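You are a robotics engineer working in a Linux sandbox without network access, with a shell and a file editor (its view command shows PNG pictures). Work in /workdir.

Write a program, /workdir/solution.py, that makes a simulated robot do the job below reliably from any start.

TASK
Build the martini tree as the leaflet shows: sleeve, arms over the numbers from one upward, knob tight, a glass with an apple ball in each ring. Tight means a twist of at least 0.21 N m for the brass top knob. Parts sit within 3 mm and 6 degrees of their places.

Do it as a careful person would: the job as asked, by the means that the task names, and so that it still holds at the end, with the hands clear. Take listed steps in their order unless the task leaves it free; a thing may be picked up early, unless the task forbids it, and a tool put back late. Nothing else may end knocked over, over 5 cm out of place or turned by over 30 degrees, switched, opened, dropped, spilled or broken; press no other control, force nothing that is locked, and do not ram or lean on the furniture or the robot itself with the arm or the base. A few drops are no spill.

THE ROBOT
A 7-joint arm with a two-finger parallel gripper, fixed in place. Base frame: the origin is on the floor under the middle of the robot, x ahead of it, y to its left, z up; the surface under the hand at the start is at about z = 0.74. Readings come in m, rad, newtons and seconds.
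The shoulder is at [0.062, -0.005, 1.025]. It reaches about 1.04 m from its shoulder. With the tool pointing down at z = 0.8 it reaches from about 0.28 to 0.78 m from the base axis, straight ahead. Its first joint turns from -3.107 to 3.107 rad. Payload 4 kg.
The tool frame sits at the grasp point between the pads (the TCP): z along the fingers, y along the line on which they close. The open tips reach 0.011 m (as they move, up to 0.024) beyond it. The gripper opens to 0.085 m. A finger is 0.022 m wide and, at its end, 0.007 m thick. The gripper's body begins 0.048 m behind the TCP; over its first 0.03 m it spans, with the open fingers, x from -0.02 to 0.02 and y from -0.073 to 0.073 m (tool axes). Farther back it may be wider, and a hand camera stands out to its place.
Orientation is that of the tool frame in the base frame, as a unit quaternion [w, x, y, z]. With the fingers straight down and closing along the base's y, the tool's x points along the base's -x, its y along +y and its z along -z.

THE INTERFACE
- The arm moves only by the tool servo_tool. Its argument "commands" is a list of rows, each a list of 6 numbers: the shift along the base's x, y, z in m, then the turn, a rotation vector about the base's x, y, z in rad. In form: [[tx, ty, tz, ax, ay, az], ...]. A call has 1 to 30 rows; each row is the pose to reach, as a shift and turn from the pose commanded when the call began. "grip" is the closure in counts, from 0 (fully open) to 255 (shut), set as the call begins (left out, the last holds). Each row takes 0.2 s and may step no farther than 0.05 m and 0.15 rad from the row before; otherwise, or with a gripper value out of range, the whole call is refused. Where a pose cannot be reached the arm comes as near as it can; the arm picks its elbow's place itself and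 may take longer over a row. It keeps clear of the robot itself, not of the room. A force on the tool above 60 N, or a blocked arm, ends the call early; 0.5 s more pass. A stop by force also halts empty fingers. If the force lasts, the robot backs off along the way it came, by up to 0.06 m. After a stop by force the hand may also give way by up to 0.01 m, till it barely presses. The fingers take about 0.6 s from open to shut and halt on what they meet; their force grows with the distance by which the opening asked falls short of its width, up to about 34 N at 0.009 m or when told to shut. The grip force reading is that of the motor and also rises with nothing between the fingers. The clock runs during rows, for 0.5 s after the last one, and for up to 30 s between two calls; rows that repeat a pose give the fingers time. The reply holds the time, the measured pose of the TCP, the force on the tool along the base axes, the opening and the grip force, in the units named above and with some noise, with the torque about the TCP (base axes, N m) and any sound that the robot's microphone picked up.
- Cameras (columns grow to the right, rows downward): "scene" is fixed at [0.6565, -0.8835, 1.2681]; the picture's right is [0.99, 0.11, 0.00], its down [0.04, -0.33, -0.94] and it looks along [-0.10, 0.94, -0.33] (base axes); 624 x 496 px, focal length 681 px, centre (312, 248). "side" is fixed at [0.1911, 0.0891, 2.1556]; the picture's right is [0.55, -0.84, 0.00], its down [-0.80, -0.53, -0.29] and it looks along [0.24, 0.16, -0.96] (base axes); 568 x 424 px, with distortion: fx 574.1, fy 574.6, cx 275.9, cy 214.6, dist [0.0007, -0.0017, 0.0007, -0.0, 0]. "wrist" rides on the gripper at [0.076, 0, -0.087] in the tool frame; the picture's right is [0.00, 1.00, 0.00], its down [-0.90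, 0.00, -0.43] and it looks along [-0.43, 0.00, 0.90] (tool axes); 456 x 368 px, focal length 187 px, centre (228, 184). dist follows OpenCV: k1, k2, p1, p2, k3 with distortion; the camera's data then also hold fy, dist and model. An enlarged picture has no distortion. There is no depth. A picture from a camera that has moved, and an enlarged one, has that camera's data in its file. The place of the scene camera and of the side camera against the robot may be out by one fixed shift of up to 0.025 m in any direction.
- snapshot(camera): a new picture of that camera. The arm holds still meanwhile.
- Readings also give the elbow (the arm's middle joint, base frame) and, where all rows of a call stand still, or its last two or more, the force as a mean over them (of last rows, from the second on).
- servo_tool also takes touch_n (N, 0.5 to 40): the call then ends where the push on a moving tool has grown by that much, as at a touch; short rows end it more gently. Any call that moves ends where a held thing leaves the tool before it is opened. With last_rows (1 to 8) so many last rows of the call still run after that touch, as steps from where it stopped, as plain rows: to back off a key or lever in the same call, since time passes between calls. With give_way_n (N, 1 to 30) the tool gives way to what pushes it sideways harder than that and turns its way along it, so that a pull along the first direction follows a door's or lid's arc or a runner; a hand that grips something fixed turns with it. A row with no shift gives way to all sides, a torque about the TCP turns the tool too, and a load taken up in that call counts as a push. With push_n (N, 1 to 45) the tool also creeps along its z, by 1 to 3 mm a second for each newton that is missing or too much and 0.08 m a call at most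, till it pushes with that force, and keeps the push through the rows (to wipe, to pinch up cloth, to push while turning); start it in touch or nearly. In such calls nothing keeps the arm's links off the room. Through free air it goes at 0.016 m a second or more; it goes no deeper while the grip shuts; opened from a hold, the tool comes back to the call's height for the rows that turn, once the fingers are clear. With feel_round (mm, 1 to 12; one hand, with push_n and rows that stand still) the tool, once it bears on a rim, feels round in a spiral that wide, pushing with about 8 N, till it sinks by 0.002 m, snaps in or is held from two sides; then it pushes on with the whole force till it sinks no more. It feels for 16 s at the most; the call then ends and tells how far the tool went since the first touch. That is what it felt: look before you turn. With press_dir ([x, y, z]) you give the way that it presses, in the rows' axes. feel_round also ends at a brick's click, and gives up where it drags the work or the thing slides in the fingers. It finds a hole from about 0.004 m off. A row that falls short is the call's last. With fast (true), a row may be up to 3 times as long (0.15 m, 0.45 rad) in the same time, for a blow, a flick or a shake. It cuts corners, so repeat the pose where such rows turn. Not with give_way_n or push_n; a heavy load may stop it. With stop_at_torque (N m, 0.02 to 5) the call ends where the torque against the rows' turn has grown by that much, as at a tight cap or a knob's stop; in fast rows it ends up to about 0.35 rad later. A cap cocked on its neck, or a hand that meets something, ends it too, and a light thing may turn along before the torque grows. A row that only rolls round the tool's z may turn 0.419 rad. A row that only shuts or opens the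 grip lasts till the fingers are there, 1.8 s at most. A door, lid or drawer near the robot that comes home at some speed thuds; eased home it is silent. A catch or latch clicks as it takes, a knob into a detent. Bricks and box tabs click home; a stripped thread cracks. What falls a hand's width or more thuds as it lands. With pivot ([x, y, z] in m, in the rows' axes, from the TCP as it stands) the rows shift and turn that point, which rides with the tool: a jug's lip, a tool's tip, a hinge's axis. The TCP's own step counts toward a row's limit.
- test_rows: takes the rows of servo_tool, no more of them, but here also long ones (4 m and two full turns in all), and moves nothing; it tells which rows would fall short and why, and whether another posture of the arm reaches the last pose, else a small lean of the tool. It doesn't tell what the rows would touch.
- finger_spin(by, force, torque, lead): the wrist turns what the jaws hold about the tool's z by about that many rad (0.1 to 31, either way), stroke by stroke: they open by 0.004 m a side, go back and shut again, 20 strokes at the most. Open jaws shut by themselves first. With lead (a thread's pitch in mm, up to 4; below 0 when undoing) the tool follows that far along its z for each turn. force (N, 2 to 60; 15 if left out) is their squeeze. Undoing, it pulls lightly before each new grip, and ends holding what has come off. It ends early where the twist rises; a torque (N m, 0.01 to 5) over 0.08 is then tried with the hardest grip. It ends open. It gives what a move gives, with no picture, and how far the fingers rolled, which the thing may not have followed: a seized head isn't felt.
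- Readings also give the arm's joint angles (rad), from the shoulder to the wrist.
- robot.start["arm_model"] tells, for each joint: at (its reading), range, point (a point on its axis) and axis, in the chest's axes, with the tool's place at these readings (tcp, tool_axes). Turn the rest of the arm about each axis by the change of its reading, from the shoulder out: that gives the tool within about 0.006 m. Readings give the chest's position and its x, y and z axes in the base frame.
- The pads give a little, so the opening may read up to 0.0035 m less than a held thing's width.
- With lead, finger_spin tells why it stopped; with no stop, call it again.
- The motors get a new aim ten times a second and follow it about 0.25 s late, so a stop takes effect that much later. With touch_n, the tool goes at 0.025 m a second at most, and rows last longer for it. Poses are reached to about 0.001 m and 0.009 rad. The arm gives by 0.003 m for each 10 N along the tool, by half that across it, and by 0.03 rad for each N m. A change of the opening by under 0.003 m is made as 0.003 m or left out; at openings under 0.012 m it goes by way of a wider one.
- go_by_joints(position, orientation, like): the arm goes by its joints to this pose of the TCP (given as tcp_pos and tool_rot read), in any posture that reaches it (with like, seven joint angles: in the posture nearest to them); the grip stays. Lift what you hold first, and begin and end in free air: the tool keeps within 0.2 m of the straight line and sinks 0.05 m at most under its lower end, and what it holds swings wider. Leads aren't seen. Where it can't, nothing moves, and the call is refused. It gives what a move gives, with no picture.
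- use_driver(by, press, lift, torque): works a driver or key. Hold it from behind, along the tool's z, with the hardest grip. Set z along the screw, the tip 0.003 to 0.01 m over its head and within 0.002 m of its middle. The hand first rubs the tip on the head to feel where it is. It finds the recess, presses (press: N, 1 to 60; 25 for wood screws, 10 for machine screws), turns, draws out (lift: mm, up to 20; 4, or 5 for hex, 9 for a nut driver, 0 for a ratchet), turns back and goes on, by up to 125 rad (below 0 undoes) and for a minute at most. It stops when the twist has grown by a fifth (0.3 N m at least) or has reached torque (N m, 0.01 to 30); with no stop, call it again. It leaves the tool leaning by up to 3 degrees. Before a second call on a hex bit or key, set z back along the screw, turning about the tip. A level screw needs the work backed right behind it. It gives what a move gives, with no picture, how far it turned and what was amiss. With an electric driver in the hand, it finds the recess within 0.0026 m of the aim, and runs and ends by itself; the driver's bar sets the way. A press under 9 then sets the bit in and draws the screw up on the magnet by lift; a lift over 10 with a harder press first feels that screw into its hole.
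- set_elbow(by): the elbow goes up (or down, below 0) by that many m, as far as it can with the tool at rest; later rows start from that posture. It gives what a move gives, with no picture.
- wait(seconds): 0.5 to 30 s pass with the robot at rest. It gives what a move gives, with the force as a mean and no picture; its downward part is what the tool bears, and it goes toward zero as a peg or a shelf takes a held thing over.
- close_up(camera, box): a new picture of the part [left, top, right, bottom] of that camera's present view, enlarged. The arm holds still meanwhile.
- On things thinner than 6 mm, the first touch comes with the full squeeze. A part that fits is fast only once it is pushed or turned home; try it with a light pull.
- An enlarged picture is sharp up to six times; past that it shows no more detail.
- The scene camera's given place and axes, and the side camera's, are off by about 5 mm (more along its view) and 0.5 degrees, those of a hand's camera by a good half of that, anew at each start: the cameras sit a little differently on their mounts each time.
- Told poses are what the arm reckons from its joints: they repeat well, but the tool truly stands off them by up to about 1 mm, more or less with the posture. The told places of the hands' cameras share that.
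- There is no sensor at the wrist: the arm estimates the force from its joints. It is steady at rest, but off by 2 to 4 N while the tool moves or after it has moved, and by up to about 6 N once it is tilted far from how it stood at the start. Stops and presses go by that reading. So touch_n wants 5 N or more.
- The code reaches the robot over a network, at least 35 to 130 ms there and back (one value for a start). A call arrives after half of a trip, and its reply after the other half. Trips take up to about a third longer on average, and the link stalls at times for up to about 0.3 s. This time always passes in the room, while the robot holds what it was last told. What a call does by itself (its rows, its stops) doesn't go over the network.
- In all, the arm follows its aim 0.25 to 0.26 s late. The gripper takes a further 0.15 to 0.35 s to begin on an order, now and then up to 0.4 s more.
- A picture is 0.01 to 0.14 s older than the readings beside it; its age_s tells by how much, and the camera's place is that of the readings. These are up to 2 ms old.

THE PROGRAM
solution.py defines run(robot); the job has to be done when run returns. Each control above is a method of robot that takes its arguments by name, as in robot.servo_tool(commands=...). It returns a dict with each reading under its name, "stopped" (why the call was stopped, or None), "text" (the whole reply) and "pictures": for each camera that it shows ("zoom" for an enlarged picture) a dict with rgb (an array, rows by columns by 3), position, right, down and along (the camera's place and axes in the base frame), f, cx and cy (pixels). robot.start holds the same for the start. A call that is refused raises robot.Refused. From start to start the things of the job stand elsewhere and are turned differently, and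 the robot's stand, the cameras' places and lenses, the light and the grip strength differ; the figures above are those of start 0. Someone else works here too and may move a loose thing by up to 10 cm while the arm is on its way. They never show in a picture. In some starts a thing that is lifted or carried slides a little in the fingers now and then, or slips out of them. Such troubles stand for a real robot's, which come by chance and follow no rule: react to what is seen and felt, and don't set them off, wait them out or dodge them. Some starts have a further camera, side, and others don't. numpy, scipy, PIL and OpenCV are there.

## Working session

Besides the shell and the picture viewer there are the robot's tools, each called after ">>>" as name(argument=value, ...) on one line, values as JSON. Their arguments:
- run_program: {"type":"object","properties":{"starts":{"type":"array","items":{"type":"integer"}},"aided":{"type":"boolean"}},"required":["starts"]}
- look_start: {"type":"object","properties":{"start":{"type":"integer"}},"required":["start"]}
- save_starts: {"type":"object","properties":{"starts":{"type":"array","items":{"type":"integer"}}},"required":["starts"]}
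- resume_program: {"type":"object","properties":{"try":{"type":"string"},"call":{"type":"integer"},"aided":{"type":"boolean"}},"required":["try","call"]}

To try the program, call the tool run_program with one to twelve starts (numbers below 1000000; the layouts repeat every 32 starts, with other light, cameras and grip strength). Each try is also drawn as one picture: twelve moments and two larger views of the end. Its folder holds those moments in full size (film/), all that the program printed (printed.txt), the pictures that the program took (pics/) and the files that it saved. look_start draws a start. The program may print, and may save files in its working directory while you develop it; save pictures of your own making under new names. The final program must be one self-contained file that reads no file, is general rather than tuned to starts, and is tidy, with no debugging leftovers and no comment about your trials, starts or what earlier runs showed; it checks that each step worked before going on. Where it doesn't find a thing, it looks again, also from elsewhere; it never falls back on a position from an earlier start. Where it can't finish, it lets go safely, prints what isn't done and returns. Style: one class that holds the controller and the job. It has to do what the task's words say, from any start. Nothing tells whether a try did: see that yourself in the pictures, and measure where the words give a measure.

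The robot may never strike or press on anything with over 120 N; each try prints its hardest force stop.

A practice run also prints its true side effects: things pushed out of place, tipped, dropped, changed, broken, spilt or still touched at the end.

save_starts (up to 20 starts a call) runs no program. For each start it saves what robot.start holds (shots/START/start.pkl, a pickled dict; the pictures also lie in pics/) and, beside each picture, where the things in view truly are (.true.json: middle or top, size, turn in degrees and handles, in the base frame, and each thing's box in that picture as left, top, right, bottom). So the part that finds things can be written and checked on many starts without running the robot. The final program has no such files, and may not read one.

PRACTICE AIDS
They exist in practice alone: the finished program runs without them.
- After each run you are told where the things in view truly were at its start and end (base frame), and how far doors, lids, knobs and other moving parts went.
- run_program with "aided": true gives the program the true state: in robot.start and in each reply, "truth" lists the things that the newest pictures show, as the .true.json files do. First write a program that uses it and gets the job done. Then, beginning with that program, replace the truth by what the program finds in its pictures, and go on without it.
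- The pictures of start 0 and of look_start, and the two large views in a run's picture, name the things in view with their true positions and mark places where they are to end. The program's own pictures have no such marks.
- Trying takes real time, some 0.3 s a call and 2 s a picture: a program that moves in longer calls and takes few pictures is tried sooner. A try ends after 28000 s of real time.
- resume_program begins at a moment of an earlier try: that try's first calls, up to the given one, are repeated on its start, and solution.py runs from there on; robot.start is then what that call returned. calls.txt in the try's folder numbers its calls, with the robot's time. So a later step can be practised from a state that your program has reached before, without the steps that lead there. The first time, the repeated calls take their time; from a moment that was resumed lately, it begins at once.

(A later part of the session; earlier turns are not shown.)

```bash
cd /workdir && cat dev/p3_grip.py dev/p4_move.py
```

```text
# ------------------------------------------------------------------------------------------- grips

# Where a part may be held: height on its axis, width there, depth behind the fingertips, and cost.
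HOLDS = {"sleeve": [(0.052, 0.028, 0.009, 0), (0.052, 0.028, 0.0045, 0.3), (0.035, 0.028, 0.0045, 0.8)],
         "arm": [(0.0235, 0.028, 0.009, 0), (0.0235, 0.028, 0.0045, 1), (0.012, 0.028, 0.0045, 2)],
         "knob": [(0.022, 0.030, 0.009, 0), (0.022, 0.030, 0.004, 0.3), (0.006, 0.024, 0.004, 1.5)],
         "glass": [(RIM, 0.056, 0.008, 0), (0.026, 0.006, 0.0045, 4)],
         "ball": [(0, 0.022, 0.0035, 0)]}
END_HOLDS = {"sleeve": [(0.035, 0.070, 0.0045, 3)], "arm": [(0.014, 0.028, 0.0045, 3)], "knob": [(0.0175, 0.035, 0.0045, 3)]}
# The cost of leaning the tool from that axis by so many degrees; above zero the camera comes towards the axis.
LEANS = {"sleeve": {-72: 2.5, -48: 1.5, -36: 1.5, 0: 2.5, 36: 1, 48: 0, 60: 0.2, 72: 1, 84: 2.5},
         "arm": {-60: 2.5, -36: 1.5, -24: 1.5, 0: 0.6, 36: 0, 48: 0.1, 60: 0.6, 72: 2.5},
         "knob": {-72: 2, -48: 1, 0: 0, 48: 0.5, 72: 2},
         "glass": {-60: 2.5, 0: 0, 24: 0.2, 48: 0.6, 60: 1.2, 84: 2.5},
         "ball": {-48: 2.4, 0: 0, 48: 2}}
SQUEEZE = {"sleeve": OPEN, "arm": OPEN, "knob": OPEN, "glass": 0.0075, "ball": 0.004}  # asked for, under the width
SLACK = {"sleeve": 0.011, "arm": 0.011, "knob": 0.011, "glass": 0.012, "ball": 0.008}  # to come to a part or leave it
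LIFT = 0.08  # how far the hand comes straight to a part, and takes it off
AROUND = turn("z", np.arange(24) * 15 * DEG)
PLAY = turn("z", np.array([0, -2.5, 2.5]) * DEG)  # how an arm may stand on the rod
END_FOR_END = pose(SLEEVE * UP) @ turn("x", np.pi)


def holds(thing, leans):
    """The tool poses in a thing's frame at which it can be gripped from above, with widths and costs."""
    ways = [(hold, turn("x", np.array([90, -90]) * DEG)) for hold in END_HOLDS.get(thing.kind, [])]
    upward = thing.pose[2]
    ways += [(hold, turn("z", np.arctan2(upward[1], upward[0])) @ AROUND) for hold in HOLDS[thing.kind]]
    rows = []
    for ((height, width, depth, cost), closings), lean in product(ways, leans):
        tools = pose(height * UP) @ closings @ turn("y", lean * DEG) @ POINT_DOWN
        if thing.kind == "sleeve":
            tools = np.concatenate([tools, END_FOR_END @ tools])
        rising, sideways, downward = (upward @ tools)[:, :3].T
        by_the_corner = 0.007 * rising[:, None] * (depth < 0.005) * (1, 0, 0)  # keeps a leaning pad off the table
        tools = tools @ pose(by_the_corner + (depth - fingertip(width)) * UP)
        costs = cost + np.interp(lean, *zip(*LEANS[thing.kind].items())) + 4 * abs(sideways)
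        rows += [(tools[i], width, costs[i]) for i in np.flatnonzero((abs(sideways) < 0.6) & (downward < -0.2))]
    return rows


def in_hand(kind, grip):
    """The pose of a part in the tool frame; a ball has no turn of its own and takes that of the hand."""
    return pose(grip[:3, 3], POINT_DOWN[:3, :3]) if kind == "ball" else grip


def lets_go_well(tools, lean):
    """Whether the fingers close on a level line and lean by less than this."""
    return (abs(tools[..., 2, 1]) < 0.25) & (tools[..., 2, 2] < -np.cos(lean))


def lifted(frames, height):
    return pose(height * UP) @ frames


def ways_off(tool):
    """Directions in which to come to a part and lift it, with costs: as steep as the fingers allow, or along them."""
    closing, along = tool[:3, 1], tool[:3, 2]
    return [(unit(UP - closing * closing[2]), 0)] + [(-along, 2)] * bool(along[2] > -0.9)


def between(path, step=0.016):
    """Poses at short steps along a path that does not turn."""
    return np.concatenate([np.linspace(start, end, 2 + int(norm(end - start) / step)) for start, end in zip(path, path[1:])])


class MartiniTreeBuilder:
    """The controller and the job."""

    def __init__(self, robot):
        self.robot = robot
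        self.tool_error = np.eye(4)  # where the fingers are in the told tool frame
        self.lag = np.zeros(6)       # how far the tool stands off the pose that was commanded
        self.read(robot.start)
        self.lens = robot.start["pictures"]["wrist"]
        self.eye_in_hand = inv(self.tool) @ self.told_camera(self.lens)  # the hand camera in the tool frame
        self.mount_error = np.eye(4)  # its true pose in its told frame
        self.base = None
        self.numbers = None  # angles of the numbers one to five in the base's frame
        self.disc = None     # the base in the scene camera's picture; None while its place is in doubt
        self.loose = []      # the parts that lie about
        self.mounted = []    # the parts on the tree, each with its seat in the base's frame
        self.held = None     # the part in the hand, with its grip: its pose in the tool frame
        self.in_doubt = True  # whether parts may lie elsewhere than thought
        self.reviewed = False  # whether the tree has been looked over since it was last worked on
        self.tight = False   # whether the knob has been felt to be tight
        self.setbacks = 0    # how often things went wrong since the last part was mounted
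        self.way_out = None  # a free tool pose that a straight move leads back to
        self.boards, self.table, self.grey, self.bare = [], None, None, None
        self.fixtures = np.zeros((0, 3))
        self.random = np.random.default_rng(0)

    # ------------------------------------------------------------------------------------- moving

    def read(self, reply):
        """Takes over the readings of a reply and tells why the call was stopped, if it was."""
        self.reply = reply
        self.tool = pose(reply["tcp_pos"], Rotation.from_quat(np.roll(reply["tool_rot"], -1)).as_matrix()) @ self.tool_error
        self.joints = np.array(reply["joint angles"])
        self.opening = reply["gripper_width"]
        return reply["stopped"]

    def slide(self, target, step=0.02, touch=None):
        """Moves the tool straight to a pose, or to a touch of so many newtons; tells why it was stopped, if it was."""
        change = difference(self.tool, target) - self.lag
        count = int(np.clip(np.ceil(max(norm(change[:3]) / step, norm(change[3:]) / 0.08)), 1, 29))
        shares = np.r_[np.arange(1, count + 1) / count, 1]
        stopped = self.read(self.robot.servo_tool(commands=np.outer(shares, change).tolist(),
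                                                  **{"touch_n": touch} if touch else {}))
        miss = difference(self.tool, target)
        self.lag = 0.7 * miss * (not stopped and norm(miss[:3]) < 0.002 and norm(miss[3:]) < 0.02)
        return stopped

    def move(self, target, **options):
        """Moves the tool straight to a pose where nothing should be in its way."""
        if self.slide(target, **options):
            raise Mishap(self.reply["stopped"])

    def set_opening(self, width):
        counts = int(np.clip(round((0.0851 - width) / 0.000333), 0, 255))
        self.read(self.robot.servo_tool(commands=[[0.0] * 6], grip=counts))

    def holding(self):
        """Whether the fingers still press on the held part."""
        return self.reply["grip_force"] > 2 and self.opening > 0.6 * self.held.width

    def tree(self):
        """The base and all that is on it."""
        for thing in self.mounted:
            thing.pose = self.base.pose @ thing.seat
        return [self.base] + self.mounted if self.base else []

    def obstacles(self, things=None, points=None):
        """A search tree over these things, or all that stand about, and these points, or the room's."""
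        things = self.tree() + self.loose if things is None else things
        return search_tree(b"".join(thing.pose.tobytes() for thing in things), tuple(thing.kind for thing in things),
                           np.asarray(self.fixtures if points is None else points).tobytes())

    def round_the_rod(self):
        """A search tree over the space in which the rod may stand if someone has just moved the base."""
        points = np.vstack([grid((0, 0), 0.1, 0.025, height) for height in np.linspace(0, ROD_TOP, 8)]).reshape(-1, 3)
        return self.obstacles([], carry(self.base.pose, points[norm(points[:, :2], axis=1) < 0.1]))

    def ground(self, points):
        """Height of the table, the board or the base's disc under points."""
        heights = np.full(len(points), TABLE)
        for board in self.boards:
            heights[(abs(carry(inv(board.pose), points)[:, :2]) < board.half).all(1)] = TABLE + BOARD
        heights[norm(points[:, :2] - self.base.pose[:2, 3], axis=1) < 0.075] = TABLE + DISC
        return heights

    def headroom(self, tools, opening):
        """How far the hand keeps above the table, and above the boards with their rings and pegs."""
        points = (hand_corners(opening) @ np.swapaxes(np.array(tools)[:, :3], 1, 2)).reshape(-1, 3)
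        if self.table is None or self.disc is None:
            return points[:, 2].min() - TABLE - 0.3  # anything may stand anywhere
        ground = self.ground(points)
        return (points[:, 2] - ground - 0.0025 * (ground > TABLE)).min()

    @staticmethod
    def clearance(tools, opening, obstacles, enough=0.03):
        """The least distance from the hand to the obstacles."""
        corners = hand_corners(opening)[:, :3]
        low, high, least = corners.min(0) - enough, corners.max(0) + enough, enough
        for tool in tools:
            points = carry(inv(tool), obstacles.data[obstacles.query_ball_point(carry(tool, -0.16 * UP), 0.25)])
            points = points[((points > low) & (points < high)).all(1)]
            least = min(least, hand_distance(points, opening).min(initial=enough))
            if least <= 0:
                break
        return least

    @staticmethod
    def elbow_room(joints, obstacles):
        """How far the middle line of the forearm keeps from the surroundings, as far as that matters."""
        elbow, wrist, _ = forward(joints)
        points = np.linspace(elbow, wrist, 6).reshape(-1, 3)
        return min(points[:, 2].min() - TABLE, obstacles.query(points, distance_upper_bound=0.1)[0].min())

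    def hop(self, joints, tool, splits=3):
        """Goes by the joints to a posture and its tool pose, in shorter stages where the robot refuses."""
        orientation = np.roll(Rotation.from_matrix(tool[:3, :3]).as_quat(), 1)
        try:
            reply = self.robot.go_by_joints(position=tool[:3, 3].tolist(), orientation=orientation.tolist(),
                                            like=joints.tolist())
        except self.robot.Refused as refusal:
            if not splits:
                raise NoWay("the robot refused a route") from refusal
            halfway = (self.joints + joints) / 2
            self.hop(halfway, forward(halfway)[2], splits - 1)
            self.hop(joints, tool, splits - 1)
        else:
            if self.read(reply):
                raise Mishap(reply["stopped"])

    def travel(self, tool, joints):
        """Takes the arm to a tool pose and posture by joint moves that keep clear of everything."""
        self.way_out = None
        route = next(self.free_routes(self.joints, joints, self.obstacles()), None)
        if route is None:
            raise NoWay("found no free route")
        for stop in route[1:-1]:
            self.hop(stop, forward(stop)[2])
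        self.watch_base()
        self.hop(joints, tool @ inv(self.tool_error))
        self.read(self.robot.wait(seconds=0.5))
        self.lag = np.zeros(6)

    def free_routes(self, start, goal, obstacles):
        """Those routes on which the arm, the hand and its load touch nothing."""
        def room(tool):
            least = min(self.clearance([tool], self.opening, obstacles), 0.6 * self.headroom([tool], self.opening))
            if self.held:
                load = carry(tool @ self.held.grip, cloud(self.held.kind)[::3])
                least = min(least, obstacles.query(load, distance_upper_bound=0.03)[0].min(),
                            0.6 * (load[:, 2] - self.ground(load)).min())
            return least

        ends = forward([start, goal])[2]
        margins = [min(room(end) * 0.8, room(end) - 0.002) for end in ends]
        from_mast = min(0.062, mast_distance([start, goal]).min() - 0.005)
        from_things = min(FOREARM, self.elbow_room([start, goal], obstacles) - 0.005)

        def free(first, second, growth, most, berth):
            q = np.linspace(first, second, 3 + int((abs(second - first) @ [8, 8, 6, 6, 4, 4, 2]) * 4))
            tools = forward(q)[2]
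            places = tools[:, :3, 3]
            off_line = norm(places - np.linspace(places[0], places[-1], len(q)), axis=1).max()
            if off_line > 0.17 or places[:, 2].min() < min(places[[0, -1], 2]) - 0.04:
                return False
            passing = norm(places[:, None, :2] - ends[:, :2, 3], axis=2).min(1) > 0.04
            if berth and self.base and self.clearance(tools[passing], self.opening, self.round_the_rod()) < 0.02:
                return False
            needed = np.min([margin + growth * norm(places - end[:3, 3], axis=1)
                             for margin, end in zip(margins, ends)], 0).clip(None, most)
            return (mast_distance(q).min() > from_mast and self.elbow_room(q, obstacles) > from_things
                    and all(room(tools[i]) >= needed[i] for i in np.argsort(places[:, 2])))

        for strictness, tries in (((0.2, 0.028, True), 0), ((0.2, 0.028, False), 0), ((0.05, 0.016, False), 20),
                                  ((0.02, 0.008, False), 60)):
            for route in self.routes(start, goal, tries):
                if all(free(*leg, *strictness) for leg in zip(route, route[1:])):
                    yield route

    def routes(self, start, goal, tries):
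        """Lists of postures from start to goal, the simple and low ones first, and at last some random tries."""
        def raised(q, height):
            wrist = forward(q)[1] + height * UP - SHOULDER_AT
            wrist *= min(1, 0.71 / norm(wrist))
            tool = shifted(forward(q)[2], wrist + SHOULDER_AT - forward(q)[1])
            options = inverse(tool).clip(0.1 - JOINT_LIMITS, JOINT_LIMITS - 0.1)
            return options[abs(options - q).sum(1).argmin()]

        yield [start, goal]
        for height in (0.0, 0.06, 0.12, 0.2, 0.3):
            yield [start, raised((start + goal) / 2, height), goal]
            if height:
                first, last = raised(start, height), raised(goal, height)
                yield [start, first, goal]
                yield [start, last, goal]
                yield [start, first, last, goal]
                yield [start, first, raised((first + last) / 2, 0.03), last, goal]
        for _ in range(tries):
            first, last = (raised(q, self.random.uniform(0.03, 0.3)) for q in (start, goal))
            between = np.linspace(first, last, 4)[1:3] + self.random.normal(0, 0.2, (2, 7))
            yield [start, first, *(raised(q, 0.05) for q in between), last, goal]
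```

```bash
cd /workdir && cat dev/p5_look.py dev/p6_plan.py
```

```text
    # ------------------------------------------------------------------------------------ looking

    @staticmethod
    def told_camera(picture):
        axes = np.column_stack([picture["right"], picture["down"], picture["along"]])
        return pose(picture["position"], Rotation.from_matrix(axes).as_matrix())

    def make_view(self, picture):
        image = picture["rgb"].astype(np.float32)
        told = self.told_camera(picture)
        edges, noise = edge_field(image)
        return Record(image=image, edges=edges, noise=noise, planes=None, told=told, camera=told @ self.mount_error,
                      focal=picture["f"], centre=np.array([picture["cx"], picture["cy"]]) - 0.5,
                      tool=self.tool, opening=self.opening)

    def enlarge(self, box):
        return self.robot.close_up(camera="wrist", box=[int(round(edge)) for edge in box])["pictures"]["zoom"]

    def pixel_shares(self, camera, points):
        """Where points lie in the picture of the hand camera at this pose, as shares of its width and height."""
        size = np.array(self.lens["rgb"].shape[1::-1])
        return project(Record(camera=camera, focal=self.lens["f"], centre=size / 2), points) / size

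    def close_up(self, points, border=0.01):
        """An enlarged view that holds these points and a border round them."""
        camera, size = self.tool @ self.eye_in_hand, np.array(self.lens["rgb"].shape[1::-1])
        shares = self.pixel_shares(camera, points).clip(0, 1)
        border = border * self.lens["f"] / size / norm(points - camera[:3, 3], axis=1).min()
        extent = np.clip((np.ptp(shares, axis=0) + 2 * border).max(), 1 / 6, 1)
        corner = ((shares.min(0) + shares.max(0) - extent) / 2).clip(0, 1 - extent)
        return self.make_view(self.enlarge(np.r_[corner * size, (corner + extent) * size]))

    def panorama(self, zoom=3):
        """One large view, put together from enlarged pictures of all that the fingers leave free."""
        height, width = self.lens["rgb"].shape[:2]
        rows = int(np.ceil(0.6 * zoom))
        image = np.zeros((rows * height - zoom, zoom * width, 3), np.float32)
        whole = {"f": zoom * self.lens["f"], "cx": zoom * self.lens["cx"], "cy": zoom * self.lens["cy"]}
        for column, row in product(range(zoom), range(rows)):
            tile = self.enlarge(np.array([column, row, column + 1, row + 1]) * [width, height, width, height] / zoom)
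            scale = whole["f"] / tile["f"]
            warp = np.array([[scale, 0, whole["cx"] - 0.5 - scale * (tile["cx"] - 0.5)],
                             [0, scale, whole["cy"] - 0.5 - scale * (tile["cy"] - 0.5)]])
            part = cv2.warpAffine(tile["rgb"], warp, image.shape[1::-1], flags=cv2.INTER_CUBIC,
                                  borderMode=cv2.BORDER_REPLICATE).astype(np.float32)
            top, left = row * height, column * width
            if column or row:  # each picture has its own exposure
                seam = np.s_[top:top + height, left - 1] if column else np.s_[top - 1, :width]
                part *= np.median((image[seam] + 1) / (part[seam] + 1))
            image[top:top + height, left:left + width] = part[top:top + height, left:left + width]
        return self.make_view({**tile, **whole, "rgb": image})

    def go_to_see(self, point, offset, wanted):
        """Aims the camera at a point from about this offset, so that most of the wanted points are in view."""
        inward = unit((SHOULDER_AT - point) * (1, 1, 0))
        tools, costs = [], []
        pulls = (-0.45, -0.3, -0.15, 0, 0.15, 0.3, 0.5, 0.75, 1)
        for pull, scale, roll in product(pulls, (0.85, 1, 1.2, 1.5), np.arange(12) * 30 * DEG):
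            eye = point + scale * norm(offset) * unit(unit(offset) + pull * inward)
            ray = unit(point - eye)
            right = unit(np.cross(np.cross(ray, heading(roll)), ray))
            camera = pose(eye, np.column_stack([right, np.cross(ray, right), ray])) @ turn("x", -18 * DEG)
            tools.append(camera @ inv(self.eye_in_hand))
            shares = self.pixel_shares(camera, wanted)
            costs.append(4 * abs(pull) + 6 * abs(scale - 1) + 12 * ((shares < 0.03) | (shares > (0.97, 0.62))).any(1).mean())
        joints, effort = postures(np.array(tools)[:, None], self.joints)
        obstacles = self.obstacles()
        usable = (i for i in np.argsort(effort + costs) if np.isfinite(effort[i])
                  and self.clearance([tools[i]], self.opening, obstacles) > 0.025
                  and self.headroom([tools[i]], self.opening) > 0.03
                  and self.elbow_room(joints[i], obstacles) > FOREARM)
        for i in islice(usable, 6):
            with suppress(NoWay):
                self.travel(tools[i], joints[i, 0])
                return
        raise NoWay("found no place to look from")

    def all_but(self, thing):
        """The things that may hide this one."""
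        in_the_hand = [Record(kind=self.held.kind, pose=self.tool @ self.held.grip)] if self.held else []
        return [other for other in self.tree() + self.loose if other is not thing] + in_the_hand * (self.held is not thing)

    def is_gone(self, thing, views, *spreads, **more):
        """Measures a thing that the views should show well; tells whether they show that it is not there."""
        shown = sum(len(visible_outline(view, thing.kind, thing.pose, self.all_but(thing))) for view in views)
        return shown > 25 and not self.measure(thing, views, *spreads, **more) and thing.score < 0.6 * SURE[thing.kind]

    def measure(self, thing, views, shift=0.002, tilt=0.03, yaw=0.05, reach=0.004, starts=None):
        """Fits a thing to views, near where it is thought to be or near one of the starts; tells whether it is there."""
        spread = np.r_[np.broadcast_to(shift, 3), tilt, tilt, yaw]
        found = best_fit(thing.kind, [thing.pose] if starts is None else starts, views, spread, reach, self.all_but(thing))
        thing.score = found.score
        if thing.score > 0.8 * SURE[thing.kind]:
            thing.pose, thing.seat = found.pose, inv(self.base.pose) @ found.pose
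        return thing.score > 0.8 * SURE[thing.kind]

    def find_base(self):
        """Looks for the base from high up."""
        self.slide(lifted(self.tool, max(0, TABLE + 0.38 - self.tool[2, 3])), touch=10 if self.base else None)
        for azimuth in (22, -20, 55, 0, -55, 40):
            with suppress(Mishap):
                outward = heading(azimuth * DEG)
                aim = 0.56 * outward + TABLE * UP
                self.go_to_see(aim, 0.52 * UP - 0.04 * outward, oblong(aim, outward, 0.22, 0.42))
                overview = self.panorama(2)
                self.study_base(dark_disc(overview))
                self.boards = self.boards or find_boards([overview], self.base.pose)
                self.watch_base(anew=True)
                return
        raise Mishap("did not find the base")

    def from_three_sides(self, centre, points):
        """Views of points from three places high over a centre."""
        views = []
        for angle in (-100, 0, 100):
            side = carry(turn("z", angle * DEG), unit(centre * (-1, -1, 0)))
            self.go_to_see(centre + 0.05 * UP, 0.12 * side + 0.4 * UP, points[::len(points) // 50])
            views.append(self.close_up(points))
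        return views

    def study_base(self, frame):
        """Measures the base and reads its numbers."""
        views = self.from_three_sides(frame[:3, 3], carry(frame, cloud("base")))
        frame, _, score = calibrate(frame, views)
        frame = turned_to_marks(frame, views)
        numbers, likeness = read_numbers(frame, views)
        self.log(f"BASE score {score:.2f} numbers {likeness:.2f} {numbers / DEG}")  # DEBUG
        if min(score / SURE["base"], likeness / 0.6) < (0.6 if self.mounted else 1):
            raise Mishap("that is not the base")
        self.base, self.numbers = Record(kind="base", pose=frame @ turn("z", numbers[0])), numbers - numbers[0]

    def watch_base(self, anew=False):
        """Makes sure by the scene camera, unless the arm is in its way, that the base has not been moved."""
        if not (anew or self.disc):
            return
        picture = self.robot.snapshot(camera="scene")["pictures"]["scene"]
        light = cv2.GaussianBlur(picture["rgb"].mean(2, dtype=np.float32), (0, 0), 1.5)
        eye = Record(camera=self.told_camera(picture), focal=picture["f"], centre=(picture["cx"], picture["cy"]))
        if anew:
            rim = project(eye, carry(self.base.pose, circle(0.075, DISC / 2)[:, :3]))
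            size = np.ptp(rim, axis=0).astype(int)
            darkest = cv2.minMaxLoc(cv2.getRectSubPix(cv2.blur(light, size), (51, 51), rim.mean(0)))[2]
            centre = rim.mean(0) + darkest - 25
            self.disc = Record(centre=centre, size=size + 16, patch=cv2.getRectSubPix(light, size + 16, centre))
        window = cv2.getRectSubPix(light, self.disc.size + (160, 100), self.disc.centre)
        likeness = cv2.matchTemplate(window, self.disc.patch, cv2.TM_CCOEFF_NORMED)
        elbow, wrist, tool = forward(self.joints)
        arm = project(eye, np.vstack([np.linspace(elbow, wrist, 8), np.linspace(wrist, tool[:3, 3], 8)]))
        hidden = (abs(arm - self.disc.centre) < self.disc.size / 2 + 0.4 * self.disc.size[0]).all(1).any()
        self.log(f"WATCH here {likeness[49:52, 78:83].max():.2f} best {likeness.max():.2f} {np.array(cv2.minMaxLoc(likeness)[3]) - (80, 50)} {'hidden' * int(hidden)}")  # DEBUG
        if not hidden and likeness.max() > max(0.68, likeness[49:52, 78:83].max() + 0.08):
            self.disc = None
            raise Mishap("the base has been moved")

    def survey(self):
        """Takes stock of the parts on the tree and those that lie about; looks a second time if some are missing."""
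        found, of_the_tree = [], [] if self.table is None else self.review_tree()
        for breadth, strictness in ((1, 1), (1.1, 0.8)):
            if any(self.missing(kind, found) for kind in KIT):
                views = self.look_over_table(breadth)
                if self.table is None:
                    self.get_bearings(views)
                self.loose = found = self.take_stock(views + of_the_tree, found, strictness)
        self.in_doubt = False

    def missing(self, kind, found):
        return KIT[kind] - sum(thing.kind == kind for thing in self.mounted + found + [self.held] if thing)

    def look_over_table(self, breadth):
        """Views from several places of the table round the base and the boards; a breadth over one takes in more."""
        if len(self.boards) == 2:
            first, second = (board.pose[:3, 3] - BOARD * UP for board in self.boards)
            centre, outward = (first + second) / 2, unit(np.cross(first - second, UP))
        else:
            centre, outward = self.base.pose[:3, 3], unit(self.base.pose[:3, 3] * (1, 1, 0))
        outward *= np.sign(outward @ centre)
        along = np.cross(UP, outward)
        along *= np.sign(along @ (self.tool[:3, 3] - centre) + 1e-6)
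        wanted, views = oblong(centre, outward, 0.26 * breadth, 0.52 * breadth), []
        for aside, back in ((0.33, 0.2), (0, 0.2), (-0.33, 0.2), (-0.38, 0.03), (-0.15, 0.03), (0.15, 0.03), (0.38, 0.03)):
            with suppress(NoWay):
                aim = centre + self.random.normal((breadth * aside, 0.02), 0.02) @ (along, outward)
                self.go_to_see(aim, 0.46 * UP - back * outward, wanted[abs((wanted - aim) @ along) < 0.35])
                views.append(self.panorama())
        if len(views) < 3:
            raise Mishap("saw too little of the table")
        return views

    def get_bearings(self, views):
        """Finds the true places of the camera and of the fingers on the hand, and the fixed things in the room."""
        frame, self.mount_error, _ = calibrate(self.base.pose, views)
        self.base.pose = turned_to_marks(frame, views)
        fingers = [self.close_up(carry(self.tool, pad[:, :3]), 0.009) for pad in np.split(pad_edges(self.opening), 2)]
        self.tool_error = pose(finger_offset(fingers))
        self.read(self.reply)
        self.eye_in_hand = inv(self.tool) @ fingers[0].camera
        self.log(f'CALIBRATED {difference(np.eye(4), self.mount_error) * 1000} fingers {self.tool_error[:3, 3] * 1000} base {self.base.pose[:3, 3] * 1000}')  # DEBUG
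        self.grey, self.boards = table_grey(views, self.base.pose), find_boards(views, self.base.pose)
        self.table = find_table(views, self.base.pose, self.boards)
        self.fixtures = np.vstack(find_leaflets(views, self.random) + [fence(self.table)])
        self.bare = bare_table(views, self.base.pose, self.table, self.grey)

    def take_stock(self, views, found, strictness):
        """The parts found so far, and those of the missing ones that the views show."""
        spots = grid(self.base.pose[:3, 3], 0.62, 0.0027).reshape(-1, 3)
        spots = spots[within(self.table, spots, -0.02) & (norm(spots[:, :2], axis=1) < 1.0)]
        spots = spots[cKDTree(self.fixtures[:, :2]).query(spots[:, :2], distance_upper_bound=0.007)[0] > 0.007]
        spots = spots[busy(views, spots + 0.02 * UP)]
        spots[:, 2] = self.ground(spots)
        for ways, kind in product((USUAL, UNUSUAL), KIT):
            if self.missing(kind, found) and kind in ways:
                found = found + search(kind, self.missing(kind, found), views, spots, self.tree() + found, self.grey,
                                       ways, strictness)
        return found

    # ----------------------------------------------------------------------------------- planning

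    def undone(self):
        done = [(thing.kind, thing.number) for thing in self.mounted]
        return [step for step in STEPS if step not in done]

    def part_on_tree(self, kind, number):
        return next(thing for thing in self.mounted if thing.kind == kind and thing.number == number)

    def seats(self, kind, number):
        """The poses in the base's frame, all equally good, in which a part may be let go on the tree."""
        if kind == "sleeve":
            return np.array([pose(DISC * UP) @ turn("z", angle) @ end for angle in self.numbers for end in (np.eye(4), END_FOR_END)])
        if kind == "arm":
            return pose((DISC + SLEEVE + number * HUB) * UP) @ turn("z", self.numbers[[number]])
        if kind == "knob":
            return pose(ROD_TOP * UP) @ AROUND
        if kind == "glass":
            return pose(carry(self.part_on_tree("arm", number).seat, (RING_AT, 0, RING_TOP)) - GLASS_WAIST * UP) @ AROUND
        mouth = carry(self.part_on_tree("glass", number).seat, RIM * UP)
        return np.array([pose(mouth + (0.006 + abs(lean) * 0.0003) * UP) @ around @ turn("y", lean * DEG)
                         for lean in (0, 15, 30, -15, -30) for around in AROUND])

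    def goal(self, kind, number):
        """A part's seats on the tree, how far it is lowered into them, and how far the tool may lean there."""
        rise = {"sleeve": ROD_TOP - DISC + 0.02, "arm": ROD_TOP - DISC - SLEEVE - number * HUB + 0.02,
                "knob": 0.03, "glass": GLASS_WAIST + 0.025, "ball": 0.04}[kind]
        return Record(seats=self.seats(kind, number), rise=rise, aside=0.08 * (kind in ("sleeve", "arm", "knob")),
                      lean={"knob": 0.1, "arm": 1.7}.get(kind, 1.25), then=None, on_tree=True)

    def parking(self, kind, then):
        """Seats on the bare table where a part can be set down for a new grip; they lead on to a goal, if given."""
        reach = norm((cloud(kind) - MIDDLE[kind]), axis=1).max() + 0.015
        spots = self.bare[self.bare[:, 3] > reach, :3]
        spots = spots[norm(spots - self.base.pose[:3, 3], axis=1) > CROWN + reach]
        room = self.obstacles().query(spots + 0.02 * UP, distance_upper_bound=0.2)[0].clip(0, reach + 0.08)
        merit = room - 0.6 * abs(norm(spots[:, :2], axis=1) - 0.52) + self.random.normal(0, 0.003, len(spots))
        merit[room < reach] = -np.inf
        seats = []
        for _ in range(3):
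            if np.isfinite(merit.max(initial=-np.inf)):
                spot = spots[merit.argmax()]
                merit[norm(spots - spot, axis=1) < 0.12] = -np.inf
                seats.extend(inv(self.base.pose) @ pose(spot) @ resting_poses(kind, PARKED))
        seats = np.reshape(seats, (-1, 1, 4, 4)) @ (AROUND[:1] if kind == "arm" else AROUND)
        return Record(seats=seats.reshape(-1, 4, 4), rise=0.06, aside=0, lean=1.25, then=then, on_tree=False, verdicts={})

    def leads_on(self, kind, seat, goal):
        """Whether a part that is parked in this seat, or a little beside it, can be taken on to where it belongs."""
        key = tuple(seat[:3, :3].round(2)[:, 2 * (kind != "arm"):].ravel()), tuple(carry(seat, MIDDLE[kind]).round(2))
        if key not in goal.verdicts:
            parked = self.base.pose @ seat
            places = (shifted(parked, aside * unit(parked[:3, 3] * (1, 1, 0))) for aside in (0.02, -0.02))
            goal.verdicts[key] = all(self.plan_pick(Record(kind=kind, pose=place), goal.then, enough=1) for place in places)
        return goal.verdicts[key]

    def whim(self, count):
        """Random costs that grow with the setbacks, so that what went wrong is not done the same way again."""
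        return self.random.uniform(0, np.clip(self.setbacks - 1, 0, 4), count)

    def tightness(self, kind, width, path, joints, near, far):
        """The cost of a path for how close the hand comes to the things far, that it has no business with."""
        opening = width + SLACK[kind]
        if self.headroom(path, width) < 0.0025 or self.elbow_room(joints, far) < FOREARM:
            return np.inf
        tools = between(path)
        tools = tools[np.argsort(tools[:, 2, 3])]
        room = self.clearance(tools, opening, far, 0.02)
        if room < 0.003 or self.clearance(tools, opening, near, 0.004) < 0.0025:
            return np.inf
        return 4 * (1 - room / 0.02) ** 2

    @staticmethod
    def brushes(kind, frames, obstacles):
        """Whether a part touches the obstacles in any of these poses."""
        points = np.vstack([carry(frame, cloud(kind)) for frame in frames])
        return obstacles.query(points, distance_upper_bound=0.004)[0].min() < 0.002

    def plan_placing(self, thing, grip, width, goal, joints, limit=np.inf):
        """The cheapest way to take a part, held in this grip, to one of a goal's seats and to let go; or None."""
        tools = self.base.pose @ goal.seats @ inv(grip)
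        usable = lets_go_well(tools, goal.lean)
        indices, seats, tools = np.flatnonzero(usable), goal.seats[usable], tools[usable]
        if not len(tools):
            return None
        lookout = pose(goal.rise * UP + goal.aside * unit(np.cross(tools[:, :3, 1], UP))) @ tools
        paths = np.stack([lookout, lifted(tools, goal.rise), lifted(tools, goal.rise / 2), tools, tools @ pose(-0.07 * UP)], 1)
        joints, costs = postures(paths, joints)
        costs += 3 * (1 - abs(seats[:, 2, 2])) ** 0.5 + 5 * abs(tools[:, 2, 1]) + self.whim(len(costs))
        others = [other for other in self.loose if other is not thing]
        near = self.obstacles(self.tree(), [])
        far = self.obstacles(others if goal.on_tree else others + self.tree())
        best = None
        for i in np.argsort(costs):
            if costs[i] >= limit:
                break
            cost = costs[i] + self.tightness(thing.kind, width, paths[i], joints[i], near, far)
            if (cost < limit and not self.brushes(thing.kind, lifted(self.base.pose @ seats[i], np.c_[[0, 0.02, 0.05]]), far)
                    and (goal.then is None or self.leads_on(thing.kind, seats[i], goal))):
                best = Record(cost=cost, index=indices[i], seat=seats[i], path=paths[i], joints=joints[i], goal=goal)
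                limit = cost - 0.3
        return best

    def plan_pick(self, thing, goal, limit=np.inf, enough=5):
        """The cheapest grip on a part with which it can be taken to a goal; or None."""
        attitudes = goal.seats[np.unique(goal.seats[:, 2, :3].round(2), axis=0, return_index=True)[1]]
        options = [Record(grip=grip, width=width, cost=cost + extra, away=away, tool=thing.pose @ tool)
                   for tool, width, cost in holds(thing, np.arange(-168, 181, 12) if goal.lean > 0.2 else [0])
                   if lets_go_well(attitudes @ inv(grip := in_hand(thing.kind, inv(tool))), goal.lean).any()
                   for away, extra in ways_off(thing.pose @ tool)]
        if not options:
            return None
        paths = np.array([pose(np.outer((LIFT, LIFT / 2, 0), option.away)) @ option.tool for option in options])
        joints, costs = postures(paths, self.joints)
        costs += [option.cost for option in options] + self.whim(len(costs))
        near = self.obstacles([thing], [])
        far = self.obstacles([other for other in self.tree() + self.loose if other is not thing])
        best = None
        for i in np.argsort(costs):
            if costs[i] + 0.6 >= limit or not enough:
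                break
            option = options[i]
            cost = costs[i] + self.tightness(thing.kind, option.width, paths[i], joints[i], near, far)
            if cost + 0.6 < limit and (any(part is thing for part in self.mounted) or not self.brushes(
                    thing.kind, pose(np.outer(np.linspace(0.02, LIFT, 7), option.away)) @ thing.pose, far)):
                placing = self.plan_placing(thing, option.grip, option.width, goal, joints[i, 0], limit - cost)
                if placing:
                    best = Record(cost=cost + placing.cost, thing=thing, width=option.width, away=option.away,
                                  path=paths[i], joints=joints[i], placing=placing)
                    limit, enough = best.cost, enough - 1
        return best

    def goals(self, kind):
        """Where a part is to go if it is due; failing that, where it can be set down to be gripped anew."""
        due, number = self.undone()[0]
        if kind == due:
            yield (goal := self.goal(kind, number))
            yield (goal := self.parking(kind, goal))
            yield self.parking(kind, goal)
            self.setbacks += 1
        yield self.parking(kind, None)

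    def choose(self):
        """The best plan to pick up a loose part of the kind that is due, or first one that is in the way."""
        due, centre = self.undone()[0][0], self.base.pose[:3, 3]
        wanted = [thing for thing in self.loose if thing.kind == due]
        under_crown = [thing for thing in self.loose if norm((surface(thing) - centre)[:, :2], axis=1).min() < CROWN]
        near = [thing for thing in self.loose if any(0 < norm(middle(thing) - middle(one)) < 0.12 for one in wanted)]
        for things, kind in product((under_crown * (due == "arm"), wanted, near), KIT):
            things = [thing for thing in things if thing.kind == kind]
            for goal in self.goals(kind) if things else ():
                best = None
                for thing in things:
                    best = self.plan_pick(thing, goal, best.cost if best else np.inf) or best
                if best:
                    return best
        self.in_doubt = True
        raise Mishap(f"found no {due} that can be gripped")
```

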